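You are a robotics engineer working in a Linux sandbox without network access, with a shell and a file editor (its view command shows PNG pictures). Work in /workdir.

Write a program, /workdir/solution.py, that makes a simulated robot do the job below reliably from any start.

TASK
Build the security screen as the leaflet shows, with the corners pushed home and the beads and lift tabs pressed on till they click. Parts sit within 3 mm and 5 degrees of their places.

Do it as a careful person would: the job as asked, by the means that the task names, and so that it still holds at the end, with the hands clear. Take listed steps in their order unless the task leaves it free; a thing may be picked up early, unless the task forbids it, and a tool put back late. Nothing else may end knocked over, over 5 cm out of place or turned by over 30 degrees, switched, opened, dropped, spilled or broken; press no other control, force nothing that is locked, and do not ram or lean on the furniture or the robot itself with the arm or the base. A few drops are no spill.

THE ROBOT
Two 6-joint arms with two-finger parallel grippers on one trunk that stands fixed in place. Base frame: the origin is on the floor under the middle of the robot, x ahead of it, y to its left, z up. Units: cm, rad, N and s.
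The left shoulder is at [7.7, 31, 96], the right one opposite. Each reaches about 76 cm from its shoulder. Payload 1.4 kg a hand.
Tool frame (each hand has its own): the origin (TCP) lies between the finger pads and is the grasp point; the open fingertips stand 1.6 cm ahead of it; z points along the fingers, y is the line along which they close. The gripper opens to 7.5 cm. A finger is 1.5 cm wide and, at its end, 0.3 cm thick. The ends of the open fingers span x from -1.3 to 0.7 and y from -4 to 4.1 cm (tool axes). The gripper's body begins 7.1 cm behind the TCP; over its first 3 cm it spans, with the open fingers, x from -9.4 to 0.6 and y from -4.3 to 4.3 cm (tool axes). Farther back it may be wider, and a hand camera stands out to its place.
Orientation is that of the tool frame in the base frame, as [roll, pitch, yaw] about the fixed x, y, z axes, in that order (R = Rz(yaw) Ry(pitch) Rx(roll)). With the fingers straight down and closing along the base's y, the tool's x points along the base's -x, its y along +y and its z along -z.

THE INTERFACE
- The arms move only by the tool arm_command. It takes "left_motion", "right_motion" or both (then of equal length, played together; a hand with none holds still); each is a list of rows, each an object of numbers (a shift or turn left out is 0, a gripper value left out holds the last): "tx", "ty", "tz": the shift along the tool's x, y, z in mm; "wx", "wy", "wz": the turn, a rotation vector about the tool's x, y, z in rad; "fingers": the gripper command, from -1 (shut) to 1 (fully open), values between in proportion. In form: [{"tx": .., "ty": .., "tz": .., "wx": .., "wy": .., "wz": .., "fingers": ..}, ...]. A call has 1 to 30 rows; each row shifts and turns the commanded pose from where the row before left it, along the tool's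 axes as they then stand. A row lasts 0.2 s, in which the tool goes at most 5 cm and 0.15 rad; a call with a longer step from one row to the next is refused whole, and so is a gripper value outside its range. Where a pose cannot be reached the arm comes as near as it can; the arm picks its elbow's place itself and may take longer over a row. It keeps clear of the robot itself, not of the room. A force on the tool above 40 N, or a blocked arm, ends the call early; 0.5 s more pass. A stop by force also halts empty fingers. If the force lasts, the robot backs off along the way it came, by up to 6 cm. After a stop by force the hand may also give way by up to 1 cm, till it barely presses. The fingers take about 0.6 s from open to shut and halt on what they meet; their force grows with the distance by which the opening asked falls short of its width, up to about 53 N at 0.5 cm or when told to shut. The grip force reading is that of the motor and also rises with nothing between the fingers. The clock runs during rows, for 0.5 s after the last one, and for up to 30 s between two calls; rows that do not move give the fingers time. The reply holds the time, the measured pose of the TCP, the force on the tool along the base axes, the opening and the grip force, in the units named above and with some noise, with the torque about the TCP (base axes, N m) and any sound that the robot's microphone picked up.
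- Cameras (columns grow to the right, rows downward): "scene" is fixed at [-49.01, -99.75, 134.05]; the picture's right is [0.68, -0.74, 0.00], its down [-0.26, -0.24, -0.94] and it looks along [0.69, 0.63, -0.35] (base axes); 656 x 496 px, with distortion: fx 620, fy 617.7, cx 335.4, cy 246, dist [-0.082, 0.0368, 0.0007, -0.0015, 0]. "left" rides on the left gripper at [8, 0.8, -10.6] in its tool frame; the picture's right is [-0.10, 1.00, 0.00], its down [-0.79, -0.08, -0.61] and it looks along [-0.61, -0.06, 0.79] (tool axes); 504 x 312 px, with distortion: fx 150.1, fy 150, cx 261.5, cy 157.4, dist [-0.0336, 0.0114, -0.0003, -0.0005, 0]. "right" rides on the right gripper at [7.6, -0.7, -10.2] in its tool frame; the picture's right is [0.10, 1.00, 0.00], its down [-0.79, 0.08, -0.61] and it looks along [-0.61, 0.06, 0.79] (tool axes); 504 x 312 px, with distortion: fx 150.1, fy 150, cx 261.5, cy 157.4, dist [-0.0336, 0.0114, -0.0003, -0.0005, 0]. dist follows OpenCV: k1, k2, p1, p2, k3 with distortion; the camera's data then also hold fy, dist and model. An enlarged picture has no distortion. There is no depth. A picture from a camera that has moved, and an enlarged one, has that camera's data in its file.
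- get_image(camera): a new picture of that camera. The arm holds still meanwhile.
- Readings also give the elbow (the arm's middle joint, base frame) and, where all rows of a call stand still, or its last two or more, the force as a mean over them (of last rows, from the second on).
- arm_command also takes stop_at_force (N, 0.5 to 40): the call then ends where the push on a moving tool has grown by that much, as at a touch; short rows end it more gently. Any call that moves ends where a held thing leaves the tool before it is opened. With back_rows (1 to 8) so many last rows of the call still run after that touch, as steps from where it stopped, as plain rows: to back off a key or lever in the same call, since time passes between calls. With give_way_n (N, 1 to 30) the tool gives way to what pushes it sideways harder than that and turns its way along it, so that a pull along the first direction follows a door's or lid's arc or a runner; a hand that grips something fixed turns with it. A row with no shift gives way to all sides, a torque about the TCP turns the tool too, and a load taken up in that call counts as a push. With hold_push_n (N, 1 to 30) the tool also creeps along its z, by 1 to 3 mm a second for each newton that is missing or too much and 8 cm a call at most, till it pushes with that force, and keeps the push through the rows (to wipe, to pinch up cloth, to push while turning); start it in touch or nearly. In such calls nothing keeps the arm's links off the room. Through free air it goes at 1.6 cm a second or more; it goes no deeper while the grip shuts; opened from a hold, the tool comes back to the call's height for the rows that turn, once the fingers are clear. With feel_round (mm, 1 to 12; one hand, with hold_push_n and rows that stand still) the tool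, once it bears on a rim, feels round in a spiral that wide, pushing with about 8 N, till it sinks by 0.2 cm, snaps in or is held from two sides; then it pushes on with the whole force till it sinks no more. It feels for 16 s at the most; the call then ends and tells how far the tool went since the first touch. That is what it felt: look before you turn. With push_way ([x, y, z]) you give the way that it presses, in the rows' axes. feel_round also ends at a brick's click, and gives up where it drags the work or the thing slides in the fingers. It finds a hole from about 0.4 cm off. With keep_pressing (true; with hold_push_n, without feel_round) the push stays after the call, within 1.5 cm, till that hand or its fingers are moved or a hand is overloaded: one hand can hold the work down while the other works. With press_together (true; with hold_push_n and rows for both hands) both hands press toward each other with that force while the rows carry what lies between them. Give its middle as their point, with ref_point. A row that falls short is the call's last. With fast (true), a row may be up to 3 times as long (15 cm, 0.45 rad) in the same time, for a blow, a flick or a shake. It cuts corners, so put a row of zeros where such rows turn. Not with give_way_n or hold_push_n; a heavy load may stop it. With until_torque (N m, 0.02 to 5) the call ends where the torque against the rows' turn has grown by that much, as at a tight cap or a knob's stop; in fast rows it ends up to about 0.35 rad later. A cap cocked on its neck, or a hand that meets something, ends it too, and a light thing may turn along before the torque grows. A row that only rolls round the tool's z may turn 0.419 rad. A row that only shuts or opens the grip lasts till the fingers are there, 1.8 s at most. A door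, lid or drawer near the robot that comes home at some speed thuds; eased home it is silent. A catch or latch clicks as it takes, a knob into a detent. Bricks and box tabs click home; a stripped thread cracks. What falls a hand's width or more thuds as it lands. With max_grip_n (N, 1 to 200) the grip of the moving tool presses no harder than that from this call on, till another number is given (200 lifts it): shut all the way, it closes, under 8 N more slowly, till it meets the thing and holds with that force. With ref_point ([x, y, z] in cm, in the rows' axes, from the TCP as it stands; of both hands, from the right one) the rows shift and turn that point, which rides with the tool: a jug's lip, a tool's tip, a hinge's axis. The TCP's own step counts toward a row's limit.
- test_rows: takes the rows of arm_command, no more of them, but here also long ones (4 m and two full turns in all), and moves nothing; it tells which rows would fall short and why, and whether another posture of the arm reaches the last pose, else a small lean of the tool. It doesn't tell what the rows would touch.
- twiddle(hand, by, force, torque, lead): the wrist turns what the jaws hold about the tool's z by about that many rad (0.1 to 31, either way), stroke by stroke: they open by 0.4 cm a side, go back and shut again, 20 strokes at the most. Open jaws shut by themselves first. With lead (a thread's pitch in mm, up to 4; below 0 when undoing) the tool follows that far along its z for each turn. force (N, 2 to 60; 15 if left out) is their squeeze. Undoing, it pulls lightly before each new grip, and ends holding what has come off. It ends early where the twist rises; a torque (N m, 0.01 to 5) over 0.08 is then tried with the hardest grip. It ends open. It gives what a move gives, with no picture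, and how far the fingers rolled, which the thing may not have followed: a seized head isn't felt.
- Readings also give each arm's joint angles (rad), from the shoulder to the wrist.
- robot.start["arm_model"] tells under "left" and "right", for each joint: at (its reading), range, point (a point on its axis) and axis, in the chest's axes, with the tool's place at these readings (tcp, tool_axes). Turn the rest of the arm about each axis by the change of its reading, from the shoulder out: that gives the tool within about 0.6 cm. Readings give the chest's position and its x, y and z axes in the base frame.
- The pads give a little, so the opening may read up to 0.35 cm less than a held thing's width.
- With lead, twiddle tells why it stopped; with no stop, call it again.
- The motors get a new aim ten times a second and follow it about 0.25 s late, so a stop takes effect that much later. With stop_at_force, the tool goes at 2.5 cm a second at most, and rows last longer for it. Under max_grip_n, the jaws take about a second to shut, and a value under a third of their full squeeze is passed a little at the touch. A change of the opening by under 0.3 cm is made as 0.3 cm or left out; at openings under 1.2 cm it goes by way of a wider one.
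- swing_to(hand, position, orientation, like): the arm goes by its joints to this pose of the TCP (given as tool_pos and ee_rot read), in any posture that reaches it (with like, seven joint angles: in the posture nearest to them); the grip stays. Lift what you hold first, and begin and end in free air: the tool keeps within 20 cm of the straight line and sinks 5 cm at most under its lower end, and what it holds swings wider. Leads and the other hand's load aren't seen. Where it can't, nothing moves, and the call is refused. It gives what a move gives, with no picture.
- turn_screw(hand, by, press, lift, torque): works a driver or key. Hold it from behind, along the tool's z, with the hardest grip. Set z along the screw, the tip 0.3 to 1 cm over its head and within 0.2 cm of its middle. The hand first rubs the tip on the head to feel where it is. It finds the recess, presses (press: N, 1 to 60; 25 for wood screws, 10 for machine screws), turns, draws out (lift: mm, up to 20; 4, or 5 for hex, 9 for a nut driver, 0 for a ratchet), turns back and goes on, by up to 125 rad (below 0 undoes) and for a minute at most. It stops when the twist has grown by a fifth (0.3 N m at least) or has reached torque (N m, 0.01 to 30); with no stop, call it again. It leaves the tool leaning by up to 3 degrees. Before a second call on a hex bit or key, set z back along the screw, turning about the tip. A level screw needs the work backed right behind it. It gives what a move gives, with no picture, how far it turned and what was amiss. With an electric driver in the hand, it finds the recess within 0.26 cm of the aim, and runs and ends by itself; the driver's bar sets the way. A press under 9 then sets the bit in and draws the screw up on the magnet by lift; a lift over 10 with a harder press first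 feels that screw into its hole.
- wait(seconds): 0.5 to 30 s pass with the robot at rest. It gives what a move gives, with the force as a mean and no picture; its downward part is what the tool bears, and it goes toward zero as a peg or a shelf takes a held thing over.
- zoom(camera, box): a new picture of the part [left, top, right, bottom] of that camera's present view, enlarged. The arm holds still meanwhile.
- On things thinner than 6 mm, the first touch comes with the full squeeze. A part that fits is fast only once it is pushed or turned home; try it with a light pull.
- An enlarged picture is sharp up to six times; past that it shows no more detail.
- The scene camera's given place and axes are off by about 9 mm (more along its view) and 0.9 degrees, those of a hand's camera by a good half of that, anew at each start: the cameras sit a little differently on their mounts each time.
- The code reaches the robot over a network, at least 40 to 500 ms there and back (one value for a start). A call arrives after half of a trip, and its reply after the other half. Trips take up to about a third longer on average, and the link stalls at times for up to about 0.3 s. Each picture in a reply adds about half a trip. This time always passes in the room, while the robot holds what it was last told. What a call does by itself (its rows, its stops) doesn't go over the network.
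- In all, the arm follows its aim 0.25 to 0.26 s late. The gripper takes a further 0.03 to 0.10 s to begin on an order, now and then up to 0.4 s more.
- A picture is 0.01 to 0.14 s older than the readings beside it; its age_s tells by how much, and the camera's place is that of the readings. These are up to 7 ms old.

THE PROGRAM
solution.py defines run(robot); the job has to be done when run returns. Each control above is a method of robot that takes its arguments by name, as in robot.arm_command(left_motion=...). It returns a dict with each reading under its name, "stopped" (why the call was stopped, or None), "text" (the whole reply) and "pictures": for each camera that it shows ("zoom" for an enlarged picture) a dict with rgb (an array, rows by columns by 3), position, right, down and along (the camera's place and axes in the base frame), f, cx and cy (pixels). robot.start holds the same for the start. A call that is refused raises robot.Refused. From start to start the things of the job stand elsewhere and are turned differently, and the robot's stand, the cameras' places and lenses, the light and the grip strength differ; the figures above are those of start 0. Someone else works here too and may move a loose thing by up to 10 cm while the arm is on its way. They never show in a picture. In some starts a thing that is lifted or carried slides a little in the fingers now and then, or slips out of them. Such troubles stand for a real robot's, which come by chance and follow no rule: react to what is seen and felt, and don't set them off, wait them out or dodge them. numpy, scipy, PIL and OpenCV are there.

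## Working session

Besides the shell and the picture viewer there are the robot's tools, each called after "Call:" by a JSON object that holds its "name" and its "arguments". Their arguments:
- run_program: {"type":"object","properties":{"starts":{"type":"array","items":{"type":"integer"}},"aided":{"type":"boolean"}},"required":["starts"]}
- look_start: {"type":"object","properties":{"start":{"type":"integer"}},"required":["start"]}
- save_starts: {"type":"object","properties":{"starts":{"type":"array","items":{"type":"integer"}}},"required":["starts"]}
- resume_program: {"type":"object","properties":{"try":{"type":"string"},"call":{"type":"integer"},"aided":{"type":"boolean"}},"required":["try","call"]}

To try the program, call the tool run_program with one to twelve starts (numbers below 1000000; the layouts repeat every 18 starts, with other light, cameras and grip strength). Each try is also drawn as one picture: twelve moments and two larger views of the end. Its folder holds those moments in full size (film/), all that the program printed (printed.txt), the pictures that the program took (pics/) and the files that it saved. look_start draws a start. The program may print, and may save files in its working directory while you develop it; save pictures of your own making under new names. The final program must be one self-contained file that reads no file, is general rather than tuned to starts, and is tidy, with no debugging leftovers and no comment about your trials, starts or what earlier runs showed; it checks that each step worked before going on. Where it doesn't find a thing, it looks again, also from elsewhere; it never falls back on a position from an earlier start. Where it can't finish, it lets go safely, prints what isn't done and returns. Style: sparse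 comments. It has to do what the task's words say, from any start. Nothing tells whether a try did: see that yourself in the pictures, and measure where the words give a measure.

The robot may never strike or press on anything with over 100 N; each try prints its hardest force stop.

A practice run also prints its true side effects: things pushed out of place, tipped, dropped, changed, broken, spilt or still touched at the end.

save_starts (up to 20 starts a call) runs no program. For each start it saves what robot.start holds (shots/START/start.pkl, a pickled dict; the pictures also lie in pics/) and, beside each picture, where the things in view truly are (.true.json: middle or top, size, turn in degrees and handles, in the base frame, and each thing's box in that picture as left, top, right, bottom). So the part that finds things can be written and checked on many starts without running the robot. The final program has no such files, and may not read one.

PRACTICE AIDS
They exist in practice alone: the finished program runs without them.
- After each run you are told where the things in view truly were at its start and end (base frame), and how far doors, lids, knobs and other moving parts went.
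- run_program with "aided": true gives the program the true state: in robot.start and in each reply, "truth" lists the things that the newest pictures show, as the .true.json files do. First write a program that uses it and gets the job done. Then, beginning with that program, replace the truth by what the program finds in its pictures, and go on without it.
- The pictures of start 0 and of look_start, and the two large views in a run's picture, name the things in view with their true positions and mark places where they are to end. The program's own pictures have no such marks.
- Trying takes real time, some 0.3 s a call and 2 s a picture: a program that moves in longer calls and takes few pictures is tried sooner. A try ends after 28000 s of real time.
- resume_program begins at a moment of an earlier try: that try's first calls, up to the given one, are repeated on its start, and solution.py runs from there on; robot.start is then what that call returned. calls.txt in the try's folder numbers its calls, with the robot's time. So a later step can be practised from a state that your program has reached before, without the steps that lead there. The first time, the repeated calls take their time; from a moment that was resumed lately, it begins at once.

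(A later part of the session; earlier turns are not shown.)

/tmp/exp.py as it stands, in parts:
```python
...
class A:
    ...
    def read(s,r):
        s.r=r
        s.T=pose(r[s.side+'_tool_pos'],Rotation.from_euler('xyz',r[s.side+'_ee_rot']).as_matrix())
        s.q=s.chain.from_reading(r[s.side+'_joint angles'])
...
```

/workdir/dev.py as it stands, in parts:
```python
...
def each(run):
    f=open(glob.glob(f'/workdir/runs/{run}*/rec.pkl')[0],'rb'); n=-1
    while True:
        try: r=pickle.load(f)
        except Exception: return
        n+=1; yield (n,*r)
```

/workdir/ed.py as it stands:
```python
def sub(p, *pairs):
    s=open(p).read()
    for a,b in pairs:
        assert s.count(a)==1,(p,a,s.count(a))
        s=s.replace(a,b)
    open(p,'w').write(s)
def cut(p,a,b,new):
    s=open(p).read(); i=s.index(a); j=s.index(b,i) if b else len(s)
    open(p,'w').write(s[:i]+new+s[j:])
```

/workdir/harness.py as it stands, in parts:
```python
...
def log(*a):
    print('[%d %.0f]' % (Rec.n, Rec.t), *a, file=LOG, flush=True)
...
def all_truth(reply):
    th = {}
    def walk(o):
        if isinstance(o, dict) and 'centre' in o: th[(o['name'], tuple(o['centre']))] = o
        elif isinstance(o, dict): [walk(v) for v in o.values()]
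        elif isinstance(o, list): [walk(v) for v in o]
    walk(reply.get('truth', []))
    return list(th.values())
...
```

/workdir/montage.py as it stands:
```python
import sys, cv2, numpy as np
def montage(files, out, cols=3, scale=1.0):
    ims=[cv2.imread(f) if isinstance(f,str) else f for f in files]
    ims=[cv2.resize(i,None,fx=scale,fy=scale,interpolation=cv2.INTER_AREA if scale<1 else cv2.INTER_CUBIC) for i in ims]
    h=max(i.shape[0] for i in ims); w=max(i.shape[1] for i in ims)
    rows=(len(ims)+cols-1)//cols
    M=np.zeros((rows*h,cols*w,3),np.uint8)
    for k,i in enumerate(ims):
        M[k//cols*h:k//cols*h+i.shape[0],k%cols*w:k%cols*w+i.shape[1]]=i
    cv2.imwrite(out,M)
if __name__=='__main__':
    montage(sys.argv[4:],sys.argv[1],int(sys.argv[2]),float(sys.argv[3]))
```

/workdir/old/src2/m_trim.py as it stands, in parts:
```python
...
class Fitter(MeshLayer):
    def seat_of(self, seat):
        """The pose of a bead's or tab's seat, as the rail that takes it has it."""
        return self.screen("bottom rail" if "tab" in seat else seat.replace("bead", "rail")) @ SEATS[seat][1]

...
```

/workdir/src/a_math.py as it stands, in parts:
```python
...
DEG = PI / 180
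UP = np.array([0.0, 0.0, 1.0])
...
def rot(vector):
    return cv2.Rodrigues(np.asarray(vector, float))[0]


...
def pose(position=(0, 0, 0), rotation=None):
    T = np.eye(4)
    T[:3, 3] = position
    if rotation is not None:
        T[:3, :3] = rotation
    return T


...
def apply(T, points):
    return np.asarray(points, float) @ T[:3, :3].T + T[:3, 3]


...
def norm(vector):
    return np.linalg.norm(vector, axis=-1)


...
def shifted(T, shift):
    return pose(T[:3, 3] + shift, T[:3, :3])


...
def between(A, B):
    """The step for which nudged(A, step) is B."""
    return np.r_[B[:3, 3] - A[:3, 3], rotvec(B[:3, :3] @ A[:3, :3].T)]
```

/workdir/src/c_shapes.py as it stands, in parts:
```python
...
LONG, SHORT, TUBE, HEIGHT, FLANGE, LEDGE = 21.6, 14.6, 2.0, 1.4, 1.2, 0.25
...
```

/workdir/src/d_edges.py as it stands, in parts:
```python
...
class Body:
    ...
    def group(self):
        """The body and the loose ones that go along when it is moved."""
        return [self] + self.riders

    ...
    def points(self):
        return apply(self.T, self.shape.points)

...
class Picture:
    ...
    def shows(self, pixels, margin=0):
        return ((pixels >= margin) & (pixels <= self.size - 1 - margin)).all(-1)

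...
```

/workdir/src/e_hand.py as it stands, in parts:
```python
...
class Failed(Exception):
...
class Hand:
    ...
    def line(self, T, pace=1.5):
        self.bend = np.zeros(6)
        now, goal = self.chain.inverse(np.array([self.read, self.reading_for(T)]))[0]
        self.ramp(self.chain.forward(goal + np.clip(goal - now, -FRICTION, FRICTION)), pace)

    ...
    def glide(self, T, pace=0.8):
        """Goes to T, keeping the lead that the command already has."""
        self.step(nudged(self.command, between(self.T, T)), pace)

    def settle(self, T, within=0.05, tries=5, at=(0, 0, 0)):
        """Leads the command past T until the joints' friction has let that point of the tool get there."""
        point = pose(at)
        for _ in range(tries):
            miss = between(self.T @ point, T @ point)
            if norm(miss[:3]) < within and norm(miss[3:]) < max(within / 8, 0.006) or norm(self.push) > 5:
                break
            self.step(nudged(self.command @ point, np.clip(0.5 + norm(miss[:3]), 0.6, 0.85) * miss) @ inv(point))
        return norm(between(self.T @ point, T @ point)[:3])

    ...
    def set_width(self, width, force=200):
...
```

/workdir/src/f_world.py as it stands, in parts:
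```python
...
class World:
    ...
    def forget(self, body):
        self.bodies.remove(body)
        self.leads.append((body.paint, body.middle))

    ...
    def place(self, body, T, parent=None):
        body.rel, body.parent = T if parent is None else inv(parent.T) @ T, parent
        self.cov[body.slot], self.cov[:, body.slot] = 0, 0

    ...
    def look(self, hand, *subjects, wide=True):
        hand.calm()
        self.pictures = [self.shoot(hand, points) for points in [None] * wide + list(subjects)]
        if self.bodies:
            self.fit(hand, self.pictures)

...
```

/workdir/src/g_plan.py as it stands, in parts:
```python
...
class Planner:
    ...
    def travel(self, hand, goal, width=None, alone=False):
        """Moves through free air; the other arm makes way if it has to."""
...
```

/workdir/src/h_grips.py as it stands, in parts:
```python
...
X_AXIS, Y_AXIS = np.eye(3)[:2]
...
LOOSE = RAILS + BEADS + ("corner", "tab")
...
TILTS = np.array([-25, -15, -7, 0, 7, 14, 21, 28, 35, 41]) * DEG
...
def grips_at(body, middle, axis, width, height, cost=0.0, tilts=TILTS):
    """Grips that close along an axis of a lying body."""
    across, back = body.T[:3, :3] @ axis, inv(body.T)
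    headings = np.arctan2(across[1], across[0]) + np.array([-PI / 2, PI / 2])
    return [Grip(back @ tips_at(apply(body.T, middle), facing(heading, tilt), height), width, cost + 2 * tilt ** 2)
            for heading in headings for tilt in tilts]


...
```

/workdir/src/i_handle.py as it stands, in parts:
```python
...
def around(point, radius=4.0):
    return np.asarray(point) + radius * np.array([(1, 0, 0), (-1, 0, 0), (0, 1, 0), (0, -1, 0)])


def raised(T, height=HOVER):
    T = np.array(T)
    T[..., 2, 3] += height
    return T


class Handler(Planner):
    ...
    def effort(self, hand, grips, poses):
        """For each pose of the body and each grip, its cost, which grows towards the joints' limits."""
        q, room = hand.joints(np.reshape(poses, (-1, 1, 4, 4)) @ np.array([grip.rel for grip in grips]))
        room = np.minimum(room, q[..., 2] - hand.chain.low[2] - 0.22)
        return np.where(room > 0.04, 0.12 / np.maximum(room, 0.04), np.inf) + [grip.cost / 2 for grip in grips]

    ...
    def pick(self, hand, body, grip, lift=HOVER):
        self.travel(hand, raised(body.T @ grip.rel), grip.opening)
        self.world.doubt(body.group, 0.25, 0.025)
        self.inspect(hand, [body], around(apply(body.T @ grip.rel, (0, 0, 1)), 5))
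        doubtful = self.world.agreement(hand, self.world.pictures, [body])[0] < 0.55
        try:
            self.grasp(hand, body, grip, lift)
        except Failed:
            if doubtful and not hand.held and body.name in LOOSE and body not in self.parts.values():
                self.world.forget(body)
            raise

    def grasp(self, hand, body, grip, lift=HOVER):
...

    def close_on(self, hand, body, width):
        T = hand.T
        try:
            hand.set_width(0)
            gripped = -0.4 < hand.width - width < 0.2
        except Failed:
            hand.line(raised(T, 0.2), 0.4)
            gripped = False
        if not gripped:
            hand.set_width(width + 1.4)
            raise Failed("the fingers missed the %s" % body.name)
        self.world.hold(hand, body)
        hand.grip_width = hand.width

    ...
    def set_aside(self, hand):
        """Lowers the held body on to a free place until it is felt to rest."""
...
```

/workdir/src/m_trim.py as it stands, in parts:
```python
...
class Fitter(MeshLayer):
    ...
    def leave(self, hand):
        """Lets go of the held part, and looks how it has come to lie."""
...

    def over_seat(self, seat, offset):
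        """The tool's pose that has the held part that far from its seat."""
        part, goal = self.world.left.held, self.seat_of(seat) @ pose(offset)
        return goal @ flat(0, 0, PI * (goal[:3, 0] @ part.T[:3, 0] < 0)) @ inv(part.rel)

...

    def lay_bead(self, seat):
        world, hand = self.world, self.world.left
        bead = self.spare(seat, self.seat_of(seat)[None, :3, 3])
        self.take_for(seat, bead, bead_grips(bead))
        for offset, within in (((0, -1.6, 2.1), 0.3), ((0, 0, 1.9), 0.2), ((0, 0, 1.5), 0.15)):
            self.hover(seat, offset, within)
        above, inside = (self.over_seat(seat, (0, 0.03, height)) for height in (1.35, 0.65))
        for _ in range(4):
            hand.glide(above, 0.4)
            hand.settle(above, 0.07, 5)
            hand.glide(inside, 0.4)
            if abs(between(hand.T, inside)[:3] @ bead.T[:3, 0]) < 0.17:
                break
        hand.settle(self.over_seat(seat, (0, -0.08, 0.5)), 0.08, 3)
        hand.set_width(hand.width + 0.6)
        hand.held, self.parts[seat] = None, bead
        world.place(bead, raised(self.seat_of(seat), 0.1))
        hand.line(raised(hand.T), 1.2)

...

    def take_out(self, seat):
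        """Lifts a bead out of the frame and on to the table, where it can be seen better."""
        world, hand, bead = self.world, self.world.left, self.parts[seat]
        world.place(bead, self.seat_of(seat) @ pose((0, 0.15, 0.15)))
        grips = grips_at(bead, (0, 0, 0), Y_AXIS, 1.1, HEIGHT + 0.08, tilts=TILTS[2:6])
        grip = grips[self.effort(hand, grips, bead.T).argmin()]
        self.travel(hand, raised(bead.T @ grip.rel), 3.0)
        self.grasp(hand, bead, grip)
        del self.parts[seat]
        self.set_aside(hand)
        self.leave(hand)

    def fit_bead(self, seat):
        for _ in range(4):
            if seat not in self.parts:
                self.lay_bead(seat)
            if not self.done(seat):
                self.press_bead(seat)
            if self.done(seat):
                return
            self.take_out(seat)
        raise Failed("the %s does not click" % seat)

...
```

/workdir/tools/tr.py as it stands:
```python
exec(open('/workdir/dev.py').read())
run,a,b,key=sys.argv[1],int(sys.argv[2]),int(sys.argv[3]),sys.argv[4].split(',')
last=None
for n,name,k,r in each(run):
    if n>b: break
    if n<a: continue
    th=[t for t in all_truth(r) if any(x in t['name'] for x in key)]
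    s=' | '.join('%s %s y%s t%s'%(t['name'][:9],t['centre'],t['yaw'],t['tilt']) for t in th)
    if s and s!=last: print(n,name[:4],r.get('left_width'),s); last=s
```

```bash
cd /workdir && cat > tools/beads.py <<'E'
exec(open('/workdir/dev.py').read())
import re
for run in sys.argv[1:]:
    L=open(glob.glob(f'/workdir/runs/{run}*/log.txt')[0]).read().splitlines()
    ev=[];prev=[];seat=None
    for i,l in enumerate(L):
        m=re.match(r'\[\s*(\d+)',l)
        if not m: continue
        n=int(m.group(1))
        if ' hover ' in l and 'bead' in l: seat=l.split('hover ')[1].split(' [')[0]; hov=True; nh=n
        if 'settle' in l: prev.append((n,np.array(re.findall(r'-?\d+\.\d*',l.split('settle')[1]),float)))
        if ' touch ' in l and seat and hov:
            hov=False
            pr=[x for x in L[i:i+40] if 'press' in x]
            f=[]
            for x in pr:
                if 'press 0.5' in x: break
                f.append(x)
            z=[float(re.findall(r'-?\d+\.\d*',x.split('off')[1])[2]) for x in f]
            ev.append((seat,prev[-2][0],prev[-1][0],n,'dz %.2f F %.1f'%tuple(prev[-1][1][[2,8]]),len(f),z[:1]))
    want={n for e in ev for n in (e[1],e[1]+1,e[2],e[3])}
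    tr={}
    for n,name,k,r in each(run):
        if n in want: tr[n]=(all_truth(r),np.array(r.get('left_tool_pos',[0,0,0])))
    for e in ev:
        out=[]
        for n in (e[1],e[1]+1,e[2],e[3]):
            t,p=tr[n]
            key={'left':'short cl','right':'short cl','top':'long cl','bottom':'long cl'}[e[0].split()[0]]
            rk={'left':'short sc','right':'short sc','top':'plain top','bottom':'studded'}[e[0].split()[0]]
            try:
                b=min([x for x in t if x['name'].startswith(key)],key=lambda x:norm(np.array(x['centre'])-p))
                r=min([x for x in t if x['name'].startswith(rk)],key=lambda x:norm(np.array(x['centre'])-p))
                d=rot(-r['yaw']*DEG*UP)@(np.array(b['centre'])-r['centre'])
                out.append('(%.1f %.1f z%.1f%s)'%(d[0],abs(d[1])-1.0,b['centre'][2]-75.05,' t%d'%b['tilt'] if b['tilt']>1 else ''))
            except ValueError: out.append('?')
        print(run[-2:],e[0][:3],e[1],*out,e[4],'n',e[5],e[6])
E
(python3 tools/beads.py 029_start57 029_start58 029_start61 029_start62 > /tmp/b1 & python3 tools/beads.py 029_start63 029_start65 029_start66 029_start59 > /tmp/b2; wait); cat /tmp/b1 /tmp/b2 | sed 's/-0\.0/0/g; s/0\.0/0/g'
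```

```text
57 lef 1108 (0 0.1 z1.2) (-0.3 0 z0.8) (-0.5 0 z0.7 t2) (-0.4 0.1 z0.5 t3) dz 0.16 F -3.1 n 7 [0.46]
57 lef 1190 (0 0 z1.5) (-0.1 -0.1 z0.9) (0 0 z0.7) (0 0 z0.2) dz 05 F -1.7 n 5 [0.19]
57 rig 1272 (0 -0.1 z1.4) (-0.1 0 z0.5) (0.1 -0.1 z0.4) (0 -0.1 z0.2) dz 04 F -0.3 n 5 [0.18]
57 bot 1326 (-0.1 0 z1.4) (-0.1 0 z0.5) (-0.1 0 z0.5) (0 0 z0.2) dz 02 F 0.4 n 4 [0.12]
57 top 1405 (-0.1 0.1 z1.5) (-0.1 0.1 z0.8) (0 -0.1 z0.9) (0 0 z0.2) dz 0.12 F -1.5 n 4 [0.11]
58 lef 1002 (-0.1 0.1 z1.4) (-0.2 0.1 z0.9) (-0.3 0 z0.7 t2) (-0.2 0 z0.5 t3) dz 0.13 F -4.4 n 7 [0.48]
58 lef 1078 (-0.2 0 z1.4) (-0.3 0 z0.9) (-0.4 0 z0.8 t2) (-0.3 -0.1 z0.5 t3) dz 0.15 F -3.8 n 7 [0.51]
58 lef 1166 (-0.2 -0.1 z1.5) (0 0 z0.7) (-0.1 0 z0.5) (0.1 -0.1 z0.2) dz 04 F -2.0 n 5 [0.14]
58 rig 1248 (0.1 0.1 z1.5) (-0.1 0.1 z0.8) (-0.1 0.1 z0.5) (0 0 z0.2) dz 03 F -2.0 n 5 [0.14]
58 bot 1331 (0 0.1 z1.4) (0 0 z0.5) (0 0 z0.5) (0 0 z0.2) dz 0.10 F -2.8 n 5 [0.17]
58 top 1410 (0 0.1 z1.5) (0 0 z1.0) (0 0 z0.8) (0 0 z0.2) dz 05 F -1.6 n 4 [07]
61 lef 1101 (0 0.1 z1.4) (0 0.1 z0.7) (-0.1 0.1 z0.5) (0 0 z0.2) dz 04 F -0.6 n 4 [0.2]
61 rig 1157 (-0.1 0.2 z1.4) (0.2 0 z1.0) (0.3 0 z1.0 t2) (0.3 0 z0.5 t3) dz 0.34 F -4.8 n 7 [0.56]
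61 rig 1251 (0 0.1 z1.4) (0 0.1 z0.9) (0.1 0.1 z0.8) (0 0 z0.2) dz 0.21 F -5.4 n 4 [0.22]
61 bot 1302 (-0.1 0.1 z1.2) (-0.1 0 z0.7) (-0.1 0 z0.5) (0 0 z0.2) dz 03 F -0.5 n 5 [0.19]
61 top 1383 (-0.1 0 z1.5) (0 0.2 z1.0) (0 0.2 z0.5) (0 0.5 z0) dz -0.16 F 0.2 n 7 [04]
61 top 1497 (0 0 z1.5) (-0.1 -0.1 z0.9) (0 0 z0.5) (-0.1 0 z0.2) dz 09 F 0.1 n 5 [07]
62 lef 1116 (-0.1 0.1 z1.2) (-0.4 0 z0.9) (-0.6 0 z0.9) (-0.6 0 z0.5 t3) dz 0.37 F -4.8 n 7 [0.49]
62 lef 1202 (-0.1 0.1 z1.4) (-0.1 0 z0.7) (-0.1 0 z0.5) (0 0 z0.2) dz 08 F -2.8 n 4 [0.14]
62 rig 1277 (0.1 0.1 z1.2) (0.2 0.1 z0.5) (0.2 0 z0.5) (0 0.1 z0.2) dz 0.11 F -2.6 n 5 [0.17]
62 bot 1356 (-0.1 0 z1.4) (-0.1 0.1 z0.8) (0 0 z0.5) (0 0 z0.2) dz 01 F -1.7 n 4 [0.11]
62 top 1437 (0 0 z1.2) (0 0.1 z0.7) (0 0 z0.5) (0 0 z0.2) dz 01 F 0.9 n 4 [01]
63 lef 1150 (0 0 z1.2) (-0.2 0 z0.9) (-0.2 -0.1 z0.8) (-0.2 -0.1 z0.5 t3) dz 0.23 F -5.0 n 7 [0.52]
63 lef 1235 (0.1 0.1 z1.4) (0 0 z0.9) (0 0 z0.9) (0 0.3 z0) dz 0.29 F -5.3 n 7 [03]
63 lef 1355 (-0.1 0 z1.4) (0 0 z0.5) (-0.2 0.1 z0.5) (0 0 z0.2) dz 03 F -0.1 n 4 [0.17]
63 rig 1432 (0.1 -0.1 z1.4) (0.1 -0.1 z0.8) (0.1 0 z0.5) (0 0 z0.2) dz 05 F -2.2 n 4 [0.12]
63 bot 1484 (0.1 0.1 z1.2) (0.1 0.2 z0.7) (0.1 0 z0.5) (0 0 z0.2) dz 00 F -0.6 n 5 [0.1]
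63 top 1563 (0 0.1 z1.5) (0 0.1 z0.8) (0 0 z0.7) (0 0 z0.2) dz 02 F -1.9 n 4 [01]
65 lef 1326 (-0.1 0.2 z1.2) (-0.3 0.1 z0.8) (-0.5 0 z0.8 t2) (-0.3 0.1 z0.5 t3) dz 0.22 F -4.3 n 7 [0.48]
65 lef 1408 (0 0.1 z1.2) (-0.2 0.1 z0.9) (-0.3 0 z0.5 t3) (-0.3 0 z0.5 t3) dz 01 F -3.2 n 7 [0.49]
65 lef 1491 (0 0.1 z1.4) (-0.1 0.2 z0.7) (-0.1 0.2 z0.7) (0 0 z0.2) dz 0.14 F -4.1 n 3 [0.15]
65 rig 1576 (0 0.1 z1.2) (0.4 0 z0.8) (0.5 -0.1 z0.7 t2) (0.4 0 z0.5 t3) dz 0.19 F -4.1 n 7 [0.5]
65 rig 1660 (0 0.1 z1.4) (-0.2 0.1 z0.9) (-0.1 0.1 z0.5 t3) (-0.2 0.2 z0.5 t3) dz 06 F -4.2 n 7 [0.48]
65 rig 1746 (0 0.1 z1.5) (0 0.1 z0.8) (0 0 z0.5) (0 0 z0.2) dz 03 F -0.6 n 5 [0.13]
65 bot 1829 (-0.1 -0.1 z1.2) (-0.1 0 z0.5) (0 -0.1 z0.5) (0 -0.1 z0.2) dz 04 F -0.9 n 5 [09]
65 top 1917 (-0.1 0.1 z1.5) (-0.1 0.1 z0.7) (-0.2 0 z0.7) (-0.2 0.1 z0.2) dz 07 F -1.0 n 4 [05]
66 lef 1657 (-0.3 0.1 z1.2) (-0.4 0 z0.8) (-0.5 0 z0.7 t2) (-0.4 0.1 z0.5 t3) dz 0.16 F -4.4 n 7 [0.47]
66 lef 1746 (0 0 z1.2) (-0.1 -0.1 z0.8) (-0.1 0 z0.7) (0.1 0 z0.2) dz 0.11 F -2.8 n 4 [0.12]
66 rig 1793 (0.1 0.1 z1.4) (0.2 0 z0.9) (0.2 0 z0.9) (0.2 0 z0.5 t3) dz 0.38 F -5.0 n 7 [0.44]
66 rig 1871 (0 0.1 z1.4) (-0.1 0.1 z0.5) (0.1 0 z0.5) (0 0 z0.2) dz 00 F -1.3 n 4 [08]
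66 bot 1947 (0 0.2 z1.5) (-0.1 0 z0.8) (-0.1 0 z0.5) (0 0 z0.2) dz 06 F 1.6 n 4 [03]
66 top 2029 (0 0.1 z1.2) (0 -0.1 z1.0) (0 -0.1 z1.0) (0 0.7 z0 t90) dz 0.30 F -5.7 n 7 [-0.16]
59 lef 1285 (-0.1 0 z1.2) (-0.1 0.1 z0.7) (-0.2 0 z0.5) (-0.1 0 z0.2) dz 06 F -0.8 n 3 [0.1]
59 rig 1333 (-0.1 0.1 z1.4) (-0.1 0.1 z0.5) (-0.1 0 z0.5) (-0.1 0 z0.2) dz 05 F -2.6 n 5 [0.15]
59 bot 1414 (0 -0.1 z1.2) (0 0.2 z0.5) (0.1 0.1 z0.4) (0 0 z0.2) dz 01 F -0.8 n 5 [0.1]
59 top 1470 (-0.1 0 z1.2) (0 0.1 z0.9) (0 0 z0.5) (-0.1 0 z0.2) dz 00 F 0.1 n 5 [05]
```

```bash
cd /workdir && python3 - <<'E'
exec(open('ed.py').read())
sub('src/e_hand.py',
('''    def settle(self, T, within=0.05, tries=5, at=(0, 0, 0)):
        """Leads the command past T until the joints' friction has let that point of the tool get there."""
        point = pose(at)
        for _ in range(tries):
''','''    def settle(self, T, within=0.05, tries=5, at=(0, 0, 0), onward=()):
        """Leads the command past T until the joints' friction has let that point of the tool get there.
        From having gone too far in the onward directions it doesn't come back."""
        point = pose(at)
        for _ in range(tries):
            for way in onward:
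                T = shifted(T, way * max(0, between(T, self.T)[:3] @ way - 0.03))
'''))
sub('src/m_trim.py',
('''    def over_seat(self, seat, offset):
        """The tool's pose that has the held part that far from its seat."""
        part, goal = self.world.left.held, self.seat_of(seat) @ pose(offset)
''','''    def over_seat(self, seat, offset, slope=0.0):
        """The tool's pose that has the held part that far from its seat."""
        part, goal = self.world.left.held, self.seat_of(seat) @ pose(offset, rot(-slope * Y_AXIS))
'''),
('''    def lay_bead(self, seat):
''','''    def lay_bead(self, seat):
        """Dips one end in, clear of the walls, slides it into its corner and lets the other end sink."""
'''))
cut('src/m_trim.py',"        above, inside = (self.over_seat(seat, (0, 0.03","        hand.set_width(hand.width + 0.6)",'''        along, inward = self.seat_of(seat)[:3, :2].T
        high = np.sign(hand.T[:3, 0] @ along)
        slope = high * 0.45 / bead.shape.points[:, 0].max()
        for x, y, z, within in ((0.3, 0.3, 1.6, 0.2), (0.25, 0.3, 0.7, 0.15), (-0.1, -0.06, 0.65, 0.08)):
            T = self.over_seat(seat, (high * x, y, z), slope)
            if y > 0:
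                hand.glide(T, 0.4)
            hand.settle(T, within, 6, onward=[-high * along, -inward] * (y < 0))
''')
cut('src/m_trim.py',"    def take_out(self, seat):","    def fit_bead(self, seat):",'''    def take_out(self, seat):
        """Lifts a bead out of its seat, or sweeps it up off the mesh, and lays it on the table, where it shows."""
        world, hand, bead = self.world, self.world.left, self.parts[seat]
        for inward, height, opening in [(0.15, HEIGHT + 0.08, 3.0)] + [(3.2, 0.9, 6.4)] * 3:
            world.place(bead, self.seat_of(seat) @ pose((0, inward, 0.1)))
            grips = grips_at(bead, (0, 0, 0), Y_AXIS, 1.1, height, tilts=TILTS[2:6])
            T = bead.T @ grips[self.effort(hand, grips, bead.T).argmin()].rel
            self.travel(hand, raised(T), opening)
            self.descend(hand, T)
            with suppress(Failed):
                self.close_on(hand, bead, 1.1)
            hand.line(raised(hand.T), 1.0)
            if hand.held:
                del self.parts[seat]
                self.set_aside(hand)
                return self.leave(hand)
        world.forget(bead)
        raise Failed("the %s is not in the frame" % seat)

''')
cut('src/i_handle.py',"        try:\n            self.grasp(hand, body, grip, lift)","    def close_on(self",'''        try:
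            if not self.descend(hand, body.T @ grip.rel):
                raise Failed("the fingers met something at the %s" % body.name)
            self.close_on(hand, body, grip.width)
        except Failed:
            if doubtful and body.name in LOOSE and body not in self.parts.values():
                self.world.forget(body)
            raise
        self.world.look(hand, around(apply(hand.T, (0, 0, 1)), 6), wide=False)
        if lift:
            hand.line(raised(hand.T, lift), 1.0)

    def descend(self, hand, T):
        """Brings the open fingers down to T; tells whether they got there."""
        hand.line(raised(T, 2))
        hand.settle(raised(T, 2), 0.25, 2)
        hand.glide(raised(T, 0.05))
        return hand.settle(T, 0.1, 4) < 0.3 or hand.settle(T, 0.25, 3) < 0.35

''')
E
grep -n "grasp" src/*.py; cat src/l_mesh.py | sed -n 1,255p
```

```text
# ---------------------------------------------------------------- the mesh

MESH_LONG, MESH_WIDE, MESH_THICK = 11.85, 8.35, 0.2
SLOPES = np.arange(15, 56, 3) * DEG
FLIPS = [pose((0, 0, 0.1), rot(PI * axis)) @ pose((0, 0, -0.1)) for axis in np.vstack([np.zeros(3), np.eye(3)])]
BITE, CRADLE = 2.2, 5.0
WIGGLES = np.vstack([np.zeros(3), np.eye(3), -np.eye(3)]) * (0.25, 0.25, 0.025)
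# The far edge's way in: short of its seat, aside, height, roll, and how closely that is kept.
ENTRY = [(0.8, 0.4, 3, 0.08, 0.3), (0.7, 0.4, 1.9, 0.08, 0.1), (0.7, 0.4, 0.5, 0.08, 0.15),
         (0.6, -0.35, 0.5, 0.08, 0.3), (0.5, -0.35, 0.4, 0, 0.3), (0.4, 0, 0.05, 0, 0.3)]


def sloping(screen, slope, short=0.0, height=0.0):
    """The mesh with its left edge over its seat and its right edge raised."""
    return screen @ pose((short - MESH_LONG, 0, LEDGE + height), rot((0, -slope, 0))) @ pose((MESH_LONG, 0, 0))


def at_edge(y, side, slant, pitch=0.0, width=MESH_THICK):
    """The tool's pose, in the mesh's axes, when the mesh's right edge lies across the lower pad."""
    inward = np.array([-np.cos(slant), np.sin(slant), 0])
    R = rot((0, -pitch, 0)) @ np.c_[np.cross(side * UP, inward), side * UP, inward]
    return pose((MESH_LONG, y, 0), R) @ pose((0, side * width / 2, BITE + slant - TIP))


class MeshLayer(Builder):
    def lowering(self, mesh, y, side, slant, slope):
        """Poses in which the open hand lets the mesh's edge down to just above the rail, and its slope then."""
        hand, screen = self.world.right, self.screen("left rail")
        first = np.array([slope - 0.1, slant, 0.1, 0.4])
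        for pitch, turned in itertools.product(np.arange(22, 45, 4) * DEG, np.minimum(slant, np.array([25, 12, 0]) * DEG)):
            low = np.arcsin((1.75 + (BITE + turned) * np.cos(turned) * np.sin(pitch)) / (2 * MESH_LONG))
            path = [sloping(screen, a, short) @ at_edge(y, side, b, c, CRADLE)
                    for a, b, c, short in np.linspace(first, (low, turned, pitch - low, -0.3), 14)]
            if self.clearance(hand, path + [shifted(path[-1], 4 * screen[:3, 0])], CRADLE, [mesh], partner=False).min() > 0.25:
                return path, low
        return None

    def landings(self, mesh, rel):
        """The slopes at which the right hand, at rel on the mesh, can set its far edge down, and their costs."""
        hand = self.world.right
        poses = np.array([sloping(self.screen(), slope, 0.5, height) @ rel for slope in SLOPES for height in (0, 6)])
        free = self.clearance(hand, poses, CRADLE, [mesh], partner=False).reshape(-1, 2).min(1) > 1
        room = hand.joints(poses)[1].reshape(-1, 2).min(1)
        return list(zip(5 * SLOPES[free] + 0.3 / room[free], SLOPES[free]))

    def first_workable(self, mesh, plans):
        for cost, hold, slope in sorted(plans)[:80]:
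            if self.lowering(mesh, *hold, slope):
                return cost, hold, slope
        return np.inf, None, None

    def holds(self, mesh, shifts):
        """The holds, with their costs, that the right hand can take on the mesh at those places along the slot."""
        hand, found = self.world.right, []
        for hold in itertools.product((-6.8, -4, -1), (-1, 1), np.arange(0, 81, 8) * DEG):
            rel = at_edge(*hold)
            poses = [raised(mesh.T @ pose(-shift * X_AXIS) @ rel, z) for shift in shifts for z in np.linspace(0, hold[0] + 13.3, 4)]
            if ((mesh.shape.gap(apply(rel, HAND_BALLS[:, :3])) - HAND_BALLS[:, 3]).min() > 0.8
                    and self.clearance(hand, poses, 3.0, [mesh], partner=False).min() > 0.1):
                found.append((hold[2] - 0.1 * hold[0] + 0.1 / hand.joints(poses)[1].min(), hold))
        return found

    def grip_mesh(self, mesh, hold):
        hand = self.world.right
        self.travel(hand, raised(mesh.T @ at_edge(*hold), hold[0] + 13.3), 3.0)
        self.world.doubt([mesh], 0.25, 0.02, lying=False)
        self.inspect(hand, [mesh], around((mesh.T @ at_edge(*hold))[:3, 3], 5))
        T = mesh.T @ at_edge(*hold)
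        hand.line(raised(T, hold[0] + 12.8))
        hand.line(T, 1.0)
        if hand.settle(T, 0.08, 4) > 0.4:
            hand.line(raised(T, hold[0] + 13.3))
            raise Failed("the fingers met something at the mesh")
        self.close_on(hand, mesh, MESH_THICK)

    def take_mesh(self, mesh):
        """Lifts the mesh out by its near edge; one that stands too near is first moved along its slot."""
        world, hand = self.world, self.world.right
        outward = unit((mesh.middle - hand.chain.base) * [1, 1, 0])
        world.place(mesh, min((mesh.T @ flip for flip in FLIPS), key=lambda T: T[2, 1] + T[:3, 0] @ outward))

        def plan(shift):
            return self.first_workable(mesh, [(own + cost, hold, slope) for own, hold in self.holds(mesh, [shift])
                                              for cost, slope in self.landings(mesh, at_edge(*hold))])

        spare = 5.8 - apply(inv(mesh.T), world.named("stand")[0].middle)[0]
        cost, hold, slope = plan(0)
        if plan(spare)[0] + 1 < cost and (holds := self.holds(mesh, [0, spare])):
            goal = mesh.T @ pose(-spare * X_AXIS)
            self.grip_mesh(mesh, min(holds, key=lambda entry: entry[0] - 2 * entry[1][2])[1])
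            T = goal @ inv(mesh.rel)
            for step in (raised(hand.T, 0.8), raised(T, 0.8), T):
                hand.line(step, 0.4)
            hand.set_width(3.0)
            hand.held = None
            world.place(mesh, mesh.T)
            hand.line(raised(hand.T, mesh.points[:, 2].max() + 4.5 - hand.T[2, 3]))
            cost, hold, slope = plan(0)
        if not hold:
            raise Failed("no grip brings the mesh into the frame")
        self.grip_mesh(mesh, hold)
        self.mesh_plan, self.mesh_home = (hold, slope), mesh.T
        hand.ramp(raised(hand.command, 6.5), 0.6)

    def aim_edge(self, mesh, low, short, aside, height, roll):
        """The tool's pose that has the mesh's far edge that far from its seat, and rolled up about its low end."""
        hand, corner = self.world.right, np.array([-MESH_LONG, low * MESH_WIDE, 0])
        grip = pose(hand.T[:3, 3])
        axis = unit(apply(mesh.T, corner) - grip[:3, 3])
        twist = -axis * (mesh.T[2, 1] + low * roll) / np.cross(axis, mesh.T[:3, 1])[2]
        turns = np.array([grip @ pose(rotation=rot(share * twist)) @ inv(grip) for share in (1, 0.7, 0.35, 0)])
        rolled = turns[0] @ mesh.T
        x, y, z = apply(rolled, corner)
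        edge = flat(x, y, np.arctan2(-rolled[0, 1], rolled[1, 1]), z)
        poses = self.screen("left rail") @ pose(corner + (short, -low * aside, LEDGE + height)) @ inv(edge) @ turns @ hand.T
        free = self.clearance(hand, poses, CRADLE, [mesh], partner=False)
        return poses[np.argmax(np.minimum(hand.joints(poses)[1], 0.08) + (free > 0.5))]

    def set_edge(self, mesh, slope):
        """Dips one far corner into the frame, leans it on the rail beside it, and levels the edge on to the flange."""
        world, hand = self.world, self.world.right
        self.travel(hand, sloping(self.screen("left rail"), slope, 0.6, 6) @ inv(mesh.rel))
        self.vantage(world.left, np.vstack([self.outline(CORNERS[::2]), raised(mesh.T, -3)[:3, 3] + around(0, 12)]),
                     face=unit(UP - self.screen()[:3, 0]))
        world.doubt([mesh], 0.3, 0.1, lying=False)
        self.watch_mesh(mesh, [mesh])
        low = -np.sign(mesh.T[2, 1])
        for short, aside, height, roll, within in ENTRY:
            T = self.aim_edge(mesh, low, short, aside, height, roll)
            hand.glide(T, 0.5)
            hand.settle(T, within, 3, apply(mesh.rel, (-MESH_LONG, low * MESH_WIDE, 0)))
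            if height > HEIGHT:
                self.watch_mesh(mesh, [mesh] * (height > 2))

    def lay_mesh(self):
        """Sets the far edge on the flanges, lets the near edge down on one finger, and draws that finger out."""
        world, hand, helper = self.world, self.world.right, self.world.left
        if "mesh" in self.parts:
            return
        mesh = world.named("mesh")[0]
        if not hand.held:
            self.take_mesh(mesh)
        hold, slope = self.mesh_plan
        self.set_edge(mesh, slope)
        slope = self.first_workable(mesh, [(abs(s - np.arcsin(mesh.T[2, 0])), hold, s) for s in SLOPES])[2]
        if not slope:
            raise Failed("the hand has no room to let the mesh down")
        self.hold_down(apply(self.parts["left rail"].T, (0, -0.2, HEIGHT)), 4)
        path, low = self.lowering(mesh, *hold, slope)
        slip = between(sloping(self.screen("left rail"), slope, 0.4) @ at_edge(*hold), hand.T)
        with suppress(Failed):
            for width in (1.5, 3, CRADLE):
                hand.send([hand.command], width)
            world.place(mesh, sloping(self.screen("left rail"), low))
            hand.follow([nudged(T, slip * share) for T, share in zip(path, np.linspace(0.9, 0, len(path)))], 0.8)
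            helper.line(raised(helper.T))
            self.true_up(mesh)
        self.hold_down(apply(self.screen("left rail"), (1.8 - MESH_LONG, 0, 1.2)), 2.5)
        hand.held, self.parts["mesh"], mesh.shape = None, mesh, SHAPES["laid mesh"]
        world.place(mesh, self.seat_of("mesh"))
        hand.ramp(shifted(hand.command, 4 * self.screen()[:3, 0]), 0.3)
        helper.line(raised(helper.T))
        hand.line(raised(hand.T, 4))
        self.park(hand)

    def hold_down(self, point, force):
        with suppress(Failed):
            self.touch(self.world.left, point)
            self.world.left.bear_down(force, 1.2)

    def true_up(self, mesh):
        """Moves the finger that carries the mesh's near edge until that edge is over its seat."""
        world, hand = self.world, self.world.right
        self.vantage(world.left, self.outline(CORNERS))
        world.doubt([mesh], 0.4, 0.03)
        self.unsettle(0.2, 0.015)
        for _ in range(2):
            self.watch_mesh(mesh)
            miss = self.mesh_miss(mesh).diagonal().clip(-1, 1)
            miss[0] *= miss[0] < -0.3
            if abs(miss).max() < 0.1:
                break
            hand.settle(shifted(hand.T, self.screen()[:3, :2] @ miss), 0.05, 3)
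            world.doubt([mesh], norm(miss), norm(miss) / 20)

    def mesh_miss(self, mesh):
        """How far the middles of the mesh's left and right edge are from their seats, in the screen's axes."""
        return np.array([(x, 0) - apply(inv(self.screen(rail)) @ mesh.T, (x, 0, 0))[:2]
                         for x, rail in ((-MESH_LONG, "left rail"), (MESH_LONG, "right rail"))])

    def watch_mesh(self, mesh, checked=()):
        self.world.doubt([mesh], 0.08, 0.015, lying=False)
        self.unsettle(0.04, 0.004)
        self.inspect(self.world.left, checked, np.vstack([mesh.points, self.outline(CORNERS)]))

    def covered(self, rail, place):
        """How wide a strip of the rail's white top the mesh dims at that place along it."""
        world, hand = self.world, self.world.left
        spots = grid((-0.7, 0.71, 0.05), (-0.8, 0.99, 0.03), HEIGHT) + place * X_AXIS
        local = apply(inv(hand.camera) @ rail.T, spots)
        if not world.pictures[0].shows(world.pictures[0].pixels(local)).all() or (
                trace(hand.camera, local / local[:, 2:], world.screens(hand), 0.2)[1] >= 0).any():
            self.vantage(hand, around(apply(rail.T, (0.7 * place, 3, 0)), 7))
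            world.look(hand)
        picture = world.shoot(hand, apply(rail.T, spots))
        light = picture.sample(picture.pixels(apply(inv(hand.camera) @ rail.T, spots))).reshape(29, -1, 3).mean((0, 2))
        white = max(light.max(), 0.85 * np.percentile(picture.rgb.mean(2), 98))
        return 0.03 * (light < 0.6 * white).sum()

    def overhang(self):
        """The shift and turn that take the mesh off the rails on which the camera sees it lie."""
        self.view_frame(0.5)
        rows, wanted = [], []
        for corner, side in JOINTS:
            rail = self.parts[side]
            place = 0.7 * apply(inv(rail.T), self.parts[corner].T[:3, 3])[0]
            overlap = self.covered(rail, place)
            rows.append([*rail.T[:2, 1], place])
            wanted.append((overlap + 0.1) * (overlap > 0.05))
        return 2 * np.linalg.lstsq(np.array(rows), np.array(wanted), rcond=None)[0]

    def on_flanges(self):
        return apply(self.world.left.T, TIP * UP)[2] < TOP + LEDGE + MESH_THICK + 0.3

    def rub_in(self, moves):
        """Draws the mesh along under the fingertips, to one place after the other, until it drops in."""
        hand, tips = self.world.left, pose(TIP * UP)
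        start = hand.T @ tips
        for x, y, turn in moves:
            for _ in range(8):
                miss = between(hand.T @ tips, nudged(start, np.array([x, y, 0, 0, 0, turn]))) * [1, 1, 0, 0, 0, 1]
                if self.on_flanges() or norm(miss * [1, 1, 1, 1, 1, 6]) < 0.09:
                    break
                hand.ramp(nudged(hand.command, 0.9 * miss), 0.25)

    def seat_mesh(self):
        """Feels whether the mesh lies down on the flanges, and draws it off the rails until it does."""
        hand = self.world.left
        for _ in range(7):
            if self.done("mesh"):
                return
            move = self.overhang()
            self.touch(hand, apply(self.screen(), (0, 0, HEIGHT + 0.3)), 6.0)
            hand.bear_down(2.0, 2.0)
            if self.on_flanges():
                self.fasten("mesh")
            self.rub_in(move + WIGGLES[:1 if norm(move) > 0.5 else None])
            hand.press(hand.T, -0.5 * UP)
            hand.line(raised(hand.T))
        raise Failed("the mesh does not drop into the frame")

    def touch(self, hand, point, width=0.3):
        """Brings the fingertips down to just above a point; gives the pose in which they rest on it."""
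```

```bash
cd /workdir && for s in 57 58 59 61 62 63 64 65 66; do echo -n "$s: "; tools/steps 029_start$s | grep -oE "( 8| 9|10|11|12|13|17|19)@[0-9]+" | tr '\n' ' '; echo; done; tools/lg 029_start66 818 1400 "overhang|truth mesh|truth .*mesh|rubbed|FAILED|view gaps" 170 | head -60
```

```text
57:  8@646  9@736 10@743 11@837  9@872 13@1073 17@1424  9@1621 
58:  8@719  9@819 10@826 11@926  9@964 13@971 17@1427  9@1569 
59:  8@713  9@795 10@923 11@1023  9@1103 13@1251 17@1490  9@1657 
61:  8@743  9@859 10@866 11@949  9@988 13@1061 17@1516  9@1692 
62:  8@701  9@783 10@790 11@875  9@914 13@1040 17@1454  9@1582 
63:  8@707  9@815 10@822 11@907  9@985 13@1112 17@1582  9@1725 
64:  8@667  9@758 10@765 11@852  9@894 13@955 17@1282  9@1427 
65:  8@680  9@763 10@770 11@876  9@1173 13@1258 17@1934  9@2096 
66:  8@638  9@713 10@720 11@818 11@1200  9@1399 13@1616  9@2095  9@2101  9@2169  9@2175  9@2327  9@2333  9@2398 
[818 797] truth security mesh panel [40.9, 32.7, 75.4] 98.0 4 | mine [39.52 36.29 74.35] -89.5 0.0
[825 801] view gaps [0.05 0.03 0.01 0. 0.42 0.2 -0.02 -0.17] skew -0.20 [np.float64(-0.01), np.float64(0.0)]
[840 812] overhang [-0.95 0.95 -1.05] [0. 0. 0. 0. 0. 0. 1.8 1.8]
[840 812] truth security mesh panel [40.9, 32.7, 75.4] 98.0 4 | mine [39.64 36.28 74.35] -89.7 0.0
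[857 829] rubbed [38.94 37.31 75.32] push [-0.48 0.82 -2.95]
[866 835] view gaps [0.06 0.05 0.02 0. 0.41 0.16 -0.08 0.07] skew -0.09 [np.float64(-0.01), np.float64(-0.0)]
[874 835] overhang [-0.73 1.9 -3.02] [0. 0. 0. 1.8 0. 0. 1.8 1.35]
[874 835] truth security mesh panel [40.3, 33.4, 75.3] 95.0 4 | mine [39.55 36.23 74.35] -89.6 0.0
[890 854] rubbed [39.14 38.28 75.26] push [-0.24 1.13 -2.34]
[899 859] view gaps [0.06 0.13 0.04 0.27 0.42 0.14 -0.05 0.04] skew -0.15 [np.float64(-0.0), np.float64(0.02)]
[907 859] overhang [-0.38 1.78 -1.98] [0. 0. 0. 1.8 0. 0. 1.56 0.66]
[907 859] truth security mesh panel [39.8, 34.4, 75.2] 94.0 3 | mine [39.49 36.26 74.35] -89.7 0.0
[925 880] rubbed [39.2 38.17 75.21] push [-0.49 1.48 -2.48]
[934 885] view gaps [0.05 0.18 0.05 0.35 0.44 0.11 0. 0.02] skew -0.18 [np.float64(-0.01), np.float64(0.02)]
[942 885] overhang [-0.32 1.19 -2.19] [0. 0. 0. 1.38 0. 0. 0.81 0.54]
[942 885] truth security mesh panel [39.7, 35.2, 75.1] 93.0 3 | mine [39.46 36.27 74.35] -89.9 0.0
[966 910] rubbed [39.08 37.58 75.22] push [-0.96 1.63 -2.82]
[975 916] view gaps [0.16 0.19 0.05 0.62 0.44 0.1 -0.07 0.02] skew -0.17 [np.float64(-0.01), np.float64(0.02)]
[983 916] overhang [-0.2 0.41 -1.59] [0. 0. 0. 0.57 0. 0. 0.06 0.3 ]
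[983 916] truth security mesh panel [39.6, 35.9, 75.1] 93.0 3 | mine [39.43 36.29 74.35] -90.0 0.0
[1040 968] rubbed [38.81 36.51 75.25] push [-0.14 -0.19 -3.22]
[1050 974] view gaps [0.33 0.23 0.05 0.74 0.49 0.13 0.02 0.04] skew -0.12 [np.float64(-0.0), np.float64(0.01)]
[1062 980] overhang [-0.08 0.47 -0.94] [0. 0. 0. 0.57 0. 0. 0.18 0.06]
[1062 980] truth security mesh panel [39.5, 35.9, 75.0] 93.0 3 | mine [39.43 36.33 74.35] -90.2 0.0
[1120 1030] rubbed [39.14 36.7 75.19] push [-0.13 -0.16 -2.72]
[1129 1035] view gaps [0.4 0.28 0.05 0.84 0.49 0.17 -0.02 0.05] skew -0.09 [np.float64(0.0), np.float64(0.01)]
[1144 1046] overhang [-0. 0.24 -0.75] [0. 0. 0. 0.39 0. 0. 0. 0.03]
[1144 1046] truth security mesh panel [39.4, 36.1, 75.0] 93.0 3 | mine [39.38 36.37 74.35] -90.2 0.0
[1191 1088] rubbed [38.91 36.48 75.16] push [0.57 -0.01 -2.63]
[1193 1090] FAILED 11 the mesh does not drop into the frame
[1200 1093] view gaps [0.55 0.35 0.05 0.92 0.49 0.15 -0.01 0.02] skew -0.04 [np.float64(0.01), np.float64(0.02)]
[1207 1097] view gaps [0.55 0.33 0.06 0.93 0.45 0.13 -0.04 0.03] skew -0.01 [np.float64(-0.0), np.float64(0.01)]
[1215 1097] overhang [-0. 0.21 -0.66] [0.03 0. 0. 0.33 0. 0. 0. 0. ]
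[1215 1097] truth security mesh panel [39.3, 36.2, 74.9] 93.0 3 | mine [39.33 36.41 74.35] -90.3 0.0
[1266 1146] rubbed [39.04 36.52 75.15] push [1.05 0.72 -3.46]
[1276 1152] view gaps [0.67 0.49 0.05 1.61 0.56 0.16 0.01 0.1 ] skew -0.17 [np.float64(0.02), np.float64(0.02)]
[1296 1173] overhang [0. 0.58 -1.86] [0. 0. 0. 1.08 0. 0. 0. 0. ]
[1296 1173] truth security mesh panel [39.3, 36.1, 74.9] 92.0 3 | mine [39.26 36.4 74.35] -90.7 0.0
[1317 1192] rubbed [38.62 36.74 75.07] push [0.24 0.4 -2.64]
[1326 1199] view gaps [0.73 0.5 0.09 1.63 0.56 0.14 0.01 0.12] skew -0.16 [np.float64(0.01), np.float64(-0.0)]
[1341 1209] overhang [-0. 0.49 -2.05] [0. 0. 0. 1.05 0.06 0. 0. 0. ]
[1341 1209] truth security mesh panel [39.3, 36.2, 74.9] 92.0 3 | mine [39.25 36.38 74.35] -90.7 0.0
[1361 1227] rubbed [38.37 36.66 74.69] push [0.06 0.74 -0.62]
[1371 1234] view gaps [0.8 0.49 0.03 1.6 0.56 0.1 -0. 0.09] skew -0.07 [np.float64(-0.01), np.float64(0.01)]
[1379 1234] overhang [-0. 0.15 -0.49] [0. 0. 0. 0.21 0. 0. 0. 0. ]
[1379 1234] truth security mesh panel [39.3, 36.2, 74.4] 92.0 0 | mine [39.2 36.4 74.35] -90.7 0.0
[1397 1252] rubbed [38.7 36.09 74.5 ] push [0.06 0.11 -3.09]
[1399 1254] truth security mesh panel [39.3, 36.2, 74.4] 92.0 0 | mine [38.41 36.05 74.35] -91.6 0.0
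```

```bash
cd /workdir && tools/lg 029_start66 755 818 "mesh plan|mesh miss|touch|bear|reply" 140; python3 tools/tr.py 029_start66 775 818 "mesh" | cut -c1-90 | awk '{k=$5$6$7$8$9; if(k!=p)print; p=k}'; echo; tools/lg 029_start65 770 1180 "mesh plan|touch|bear|reply|overhang" 120 | head -14;  tools/lg 029_start65 876 1180 "overhang|truth sec" 110
```

```text
[755 726] mesh miss [-0.77 0.48 1.72 -0.44] edge z [78.49 77.29 88.12]
[761 731] mesh miss [-0.7 0.47 1.74 -0.54] edge z [77.38 76.04 86.85]
[765 736] mesh plan [-1. -1. 32.] slope 27.0 cost 0.0
[765 736] touch left [39.36 49.56 75.4 ]
[778 750] bear [39.62 49.76 75.4 ] push [0.25 0.91 -5.23]
[787 761] mesh miss [-0.26 0.21 0.04 -0.21] edge z [74.15 74.16 77.03]
[792 764] mesh miss [-0.22 0.21 0.1 -0.2 ] edge z [73.98 74.05 77.16]
[795 767] touch left [39.39 46.32 75.2 ]
[812 782] bear [39.36 46.31 74.67] push [0.25 0.36 -3.33]
775 arm_ 0.25 security  [40.0, 37.2, 79.9] y91.0 t27
779 arm_ 0.25 security  [40.0, 37.0, 79.5] y91.0 t26
780 arm_ 0.25 security  [40.0, 37.0, 79.4] y92.0 t25
781 arm_ 0.25 security  [40.0, 36.8, 78.9] y92.0 t22
782 arm_ 0.25 security  [39.9, 36.2, 75.8] y91.0 t7
788 arm_ 7.47 security  [39.9, 36.2, 75.7] y91.0 t7
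789 arm_ 7.47 security  [39.9, 36.3, 75.7] y91.0 t7
790 arm_ 7.47 security  [39.9, 36.3, 75.7] y91.0 t6
793 arm_ 7.47 security  [39.9, 36.2, 75.6] y91.0 t6
794 arm_ 7.47 security  [39.8, 36.2, 75.5] y91.0 t6
795 arm_ 7.47 security  [39.9, 36.4, 75.7] y91.0 t6
796 arm_ 0.3 security  [39.9, 36.4, 75.7] y91.0 t7
802 arm_ 0.3 security  [39.9, 36.5, 75.7] y91.0 t7
813 arm_ 0.3 security  [39.6, 34.0, 75.6] y91.0 t6
815 arm_ 0.3 security  [39.6, 34.0, 77.4] y92.0 t15
816 arm_ 0.3 security  [40.9, 32.7, 75.4] y98.0 t4 | slotted m [40.6, -34.3, 75.6] y-76.0 

[770 1042] mesh plan [-4. -1. 24.] slope 18.0 cost 4.6
[770 1042] mesh plan [-1. -1. 32.] slope 18.0 cost 3.4
[784 1074] mesh plan [-1. -1. 32.] slope 18.0 cost 3.4
[820 1128] mesh plan [-1. -1. 32.] slope 21.0 cost 0.0
[820 1128] touch left [41.44 43.85 75.4 ]
[835 1147] bear [41.48 43.94 75.41] push [0.22 0.53 -5. ]
[853 1172] touch left [41.37 40.69 75.2 ]
[871 1195] bear [41.7 40.66 74.72] push [0.05 0.3 -4. ]
[891 1214] overhang [0. 0.25 -0.27] [0. 0. 0. 0.24 0. 0. 0.06 0. ]
[891 1214] touch left [41.37 30.65 75.7 ] 6.00
[908 1245] bear [41.64 30.71 75.19] push [0.21 -0.19 -3.18]
[962 1296] overhang [0. 0.14 -0.42] [0. 0. 0. 0.18 0. 0. 0. 0. ]
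[962 1296] touch left [41.39 30.65 75.7 ] 6.00
[976 1323] bear [41.59 30.58 75.17] push [0.24 0.27 -3.33]
[876 1210] truth security mesh panel [41.5, 30.4, 74.9] 90.0 3 | mine [41.34 30.66 74.35] -90.3 0.0
[891 1214] overhang [0. 0.25 -0.27] [0. 0. 0. 0.24 0. 0. 0.06 0. ]
[891 1214] truth security mesh panel [41.5, 30.4, 74.9] 90.0 3 | mine [41.41 30.64 74.35] -90.4 0.0
[962 1296] overhang [0. 0.14 -0.42] [0. 0. 0. 0.18 0. 0. 0. 0. ]
[962 1296] truth security mesh panel [41.5, 30.4, 74.9] 90.0 3 | mine [41.44 30.65 74.35] -90.5 0.0
[1036 1382] overhang [0. 0.13 -0.37] [0. 0. 0. 0.15 0. 0. 0. 0. ]
[1036 1382] truth security mesh panel [41.2, 30.4, 74.9] 91.0 3 | mine [41.36 30.62 74.35] -90.4 0.0
[1101 1456] overhang [0. 0.08 -0.24] [0. 0. 0. 0.06 0. 0. 0. 0. ]
[1101 1456] truth security mesh panel [41.2, 30.4, 74.9] 90.0 3 | mine [41.35 30.62 74.35] -90.4 0.0
[1154 1529] overhang [0. 0. 0.] [0.03 0. 0.03 0. 0. 0. 0. 0. ]
[1154 1529] truth security mesh panel [41.1, 30.5, 74.4] 90.0 0 | mine [41.33 30.63 74.35] -90.4 0.0
[1173 1554] truth security mesh panel [41.1, 30.5, 74.4] 90.0 0 | mine [41.14 30.63 74.35] -90.3 0.0
```

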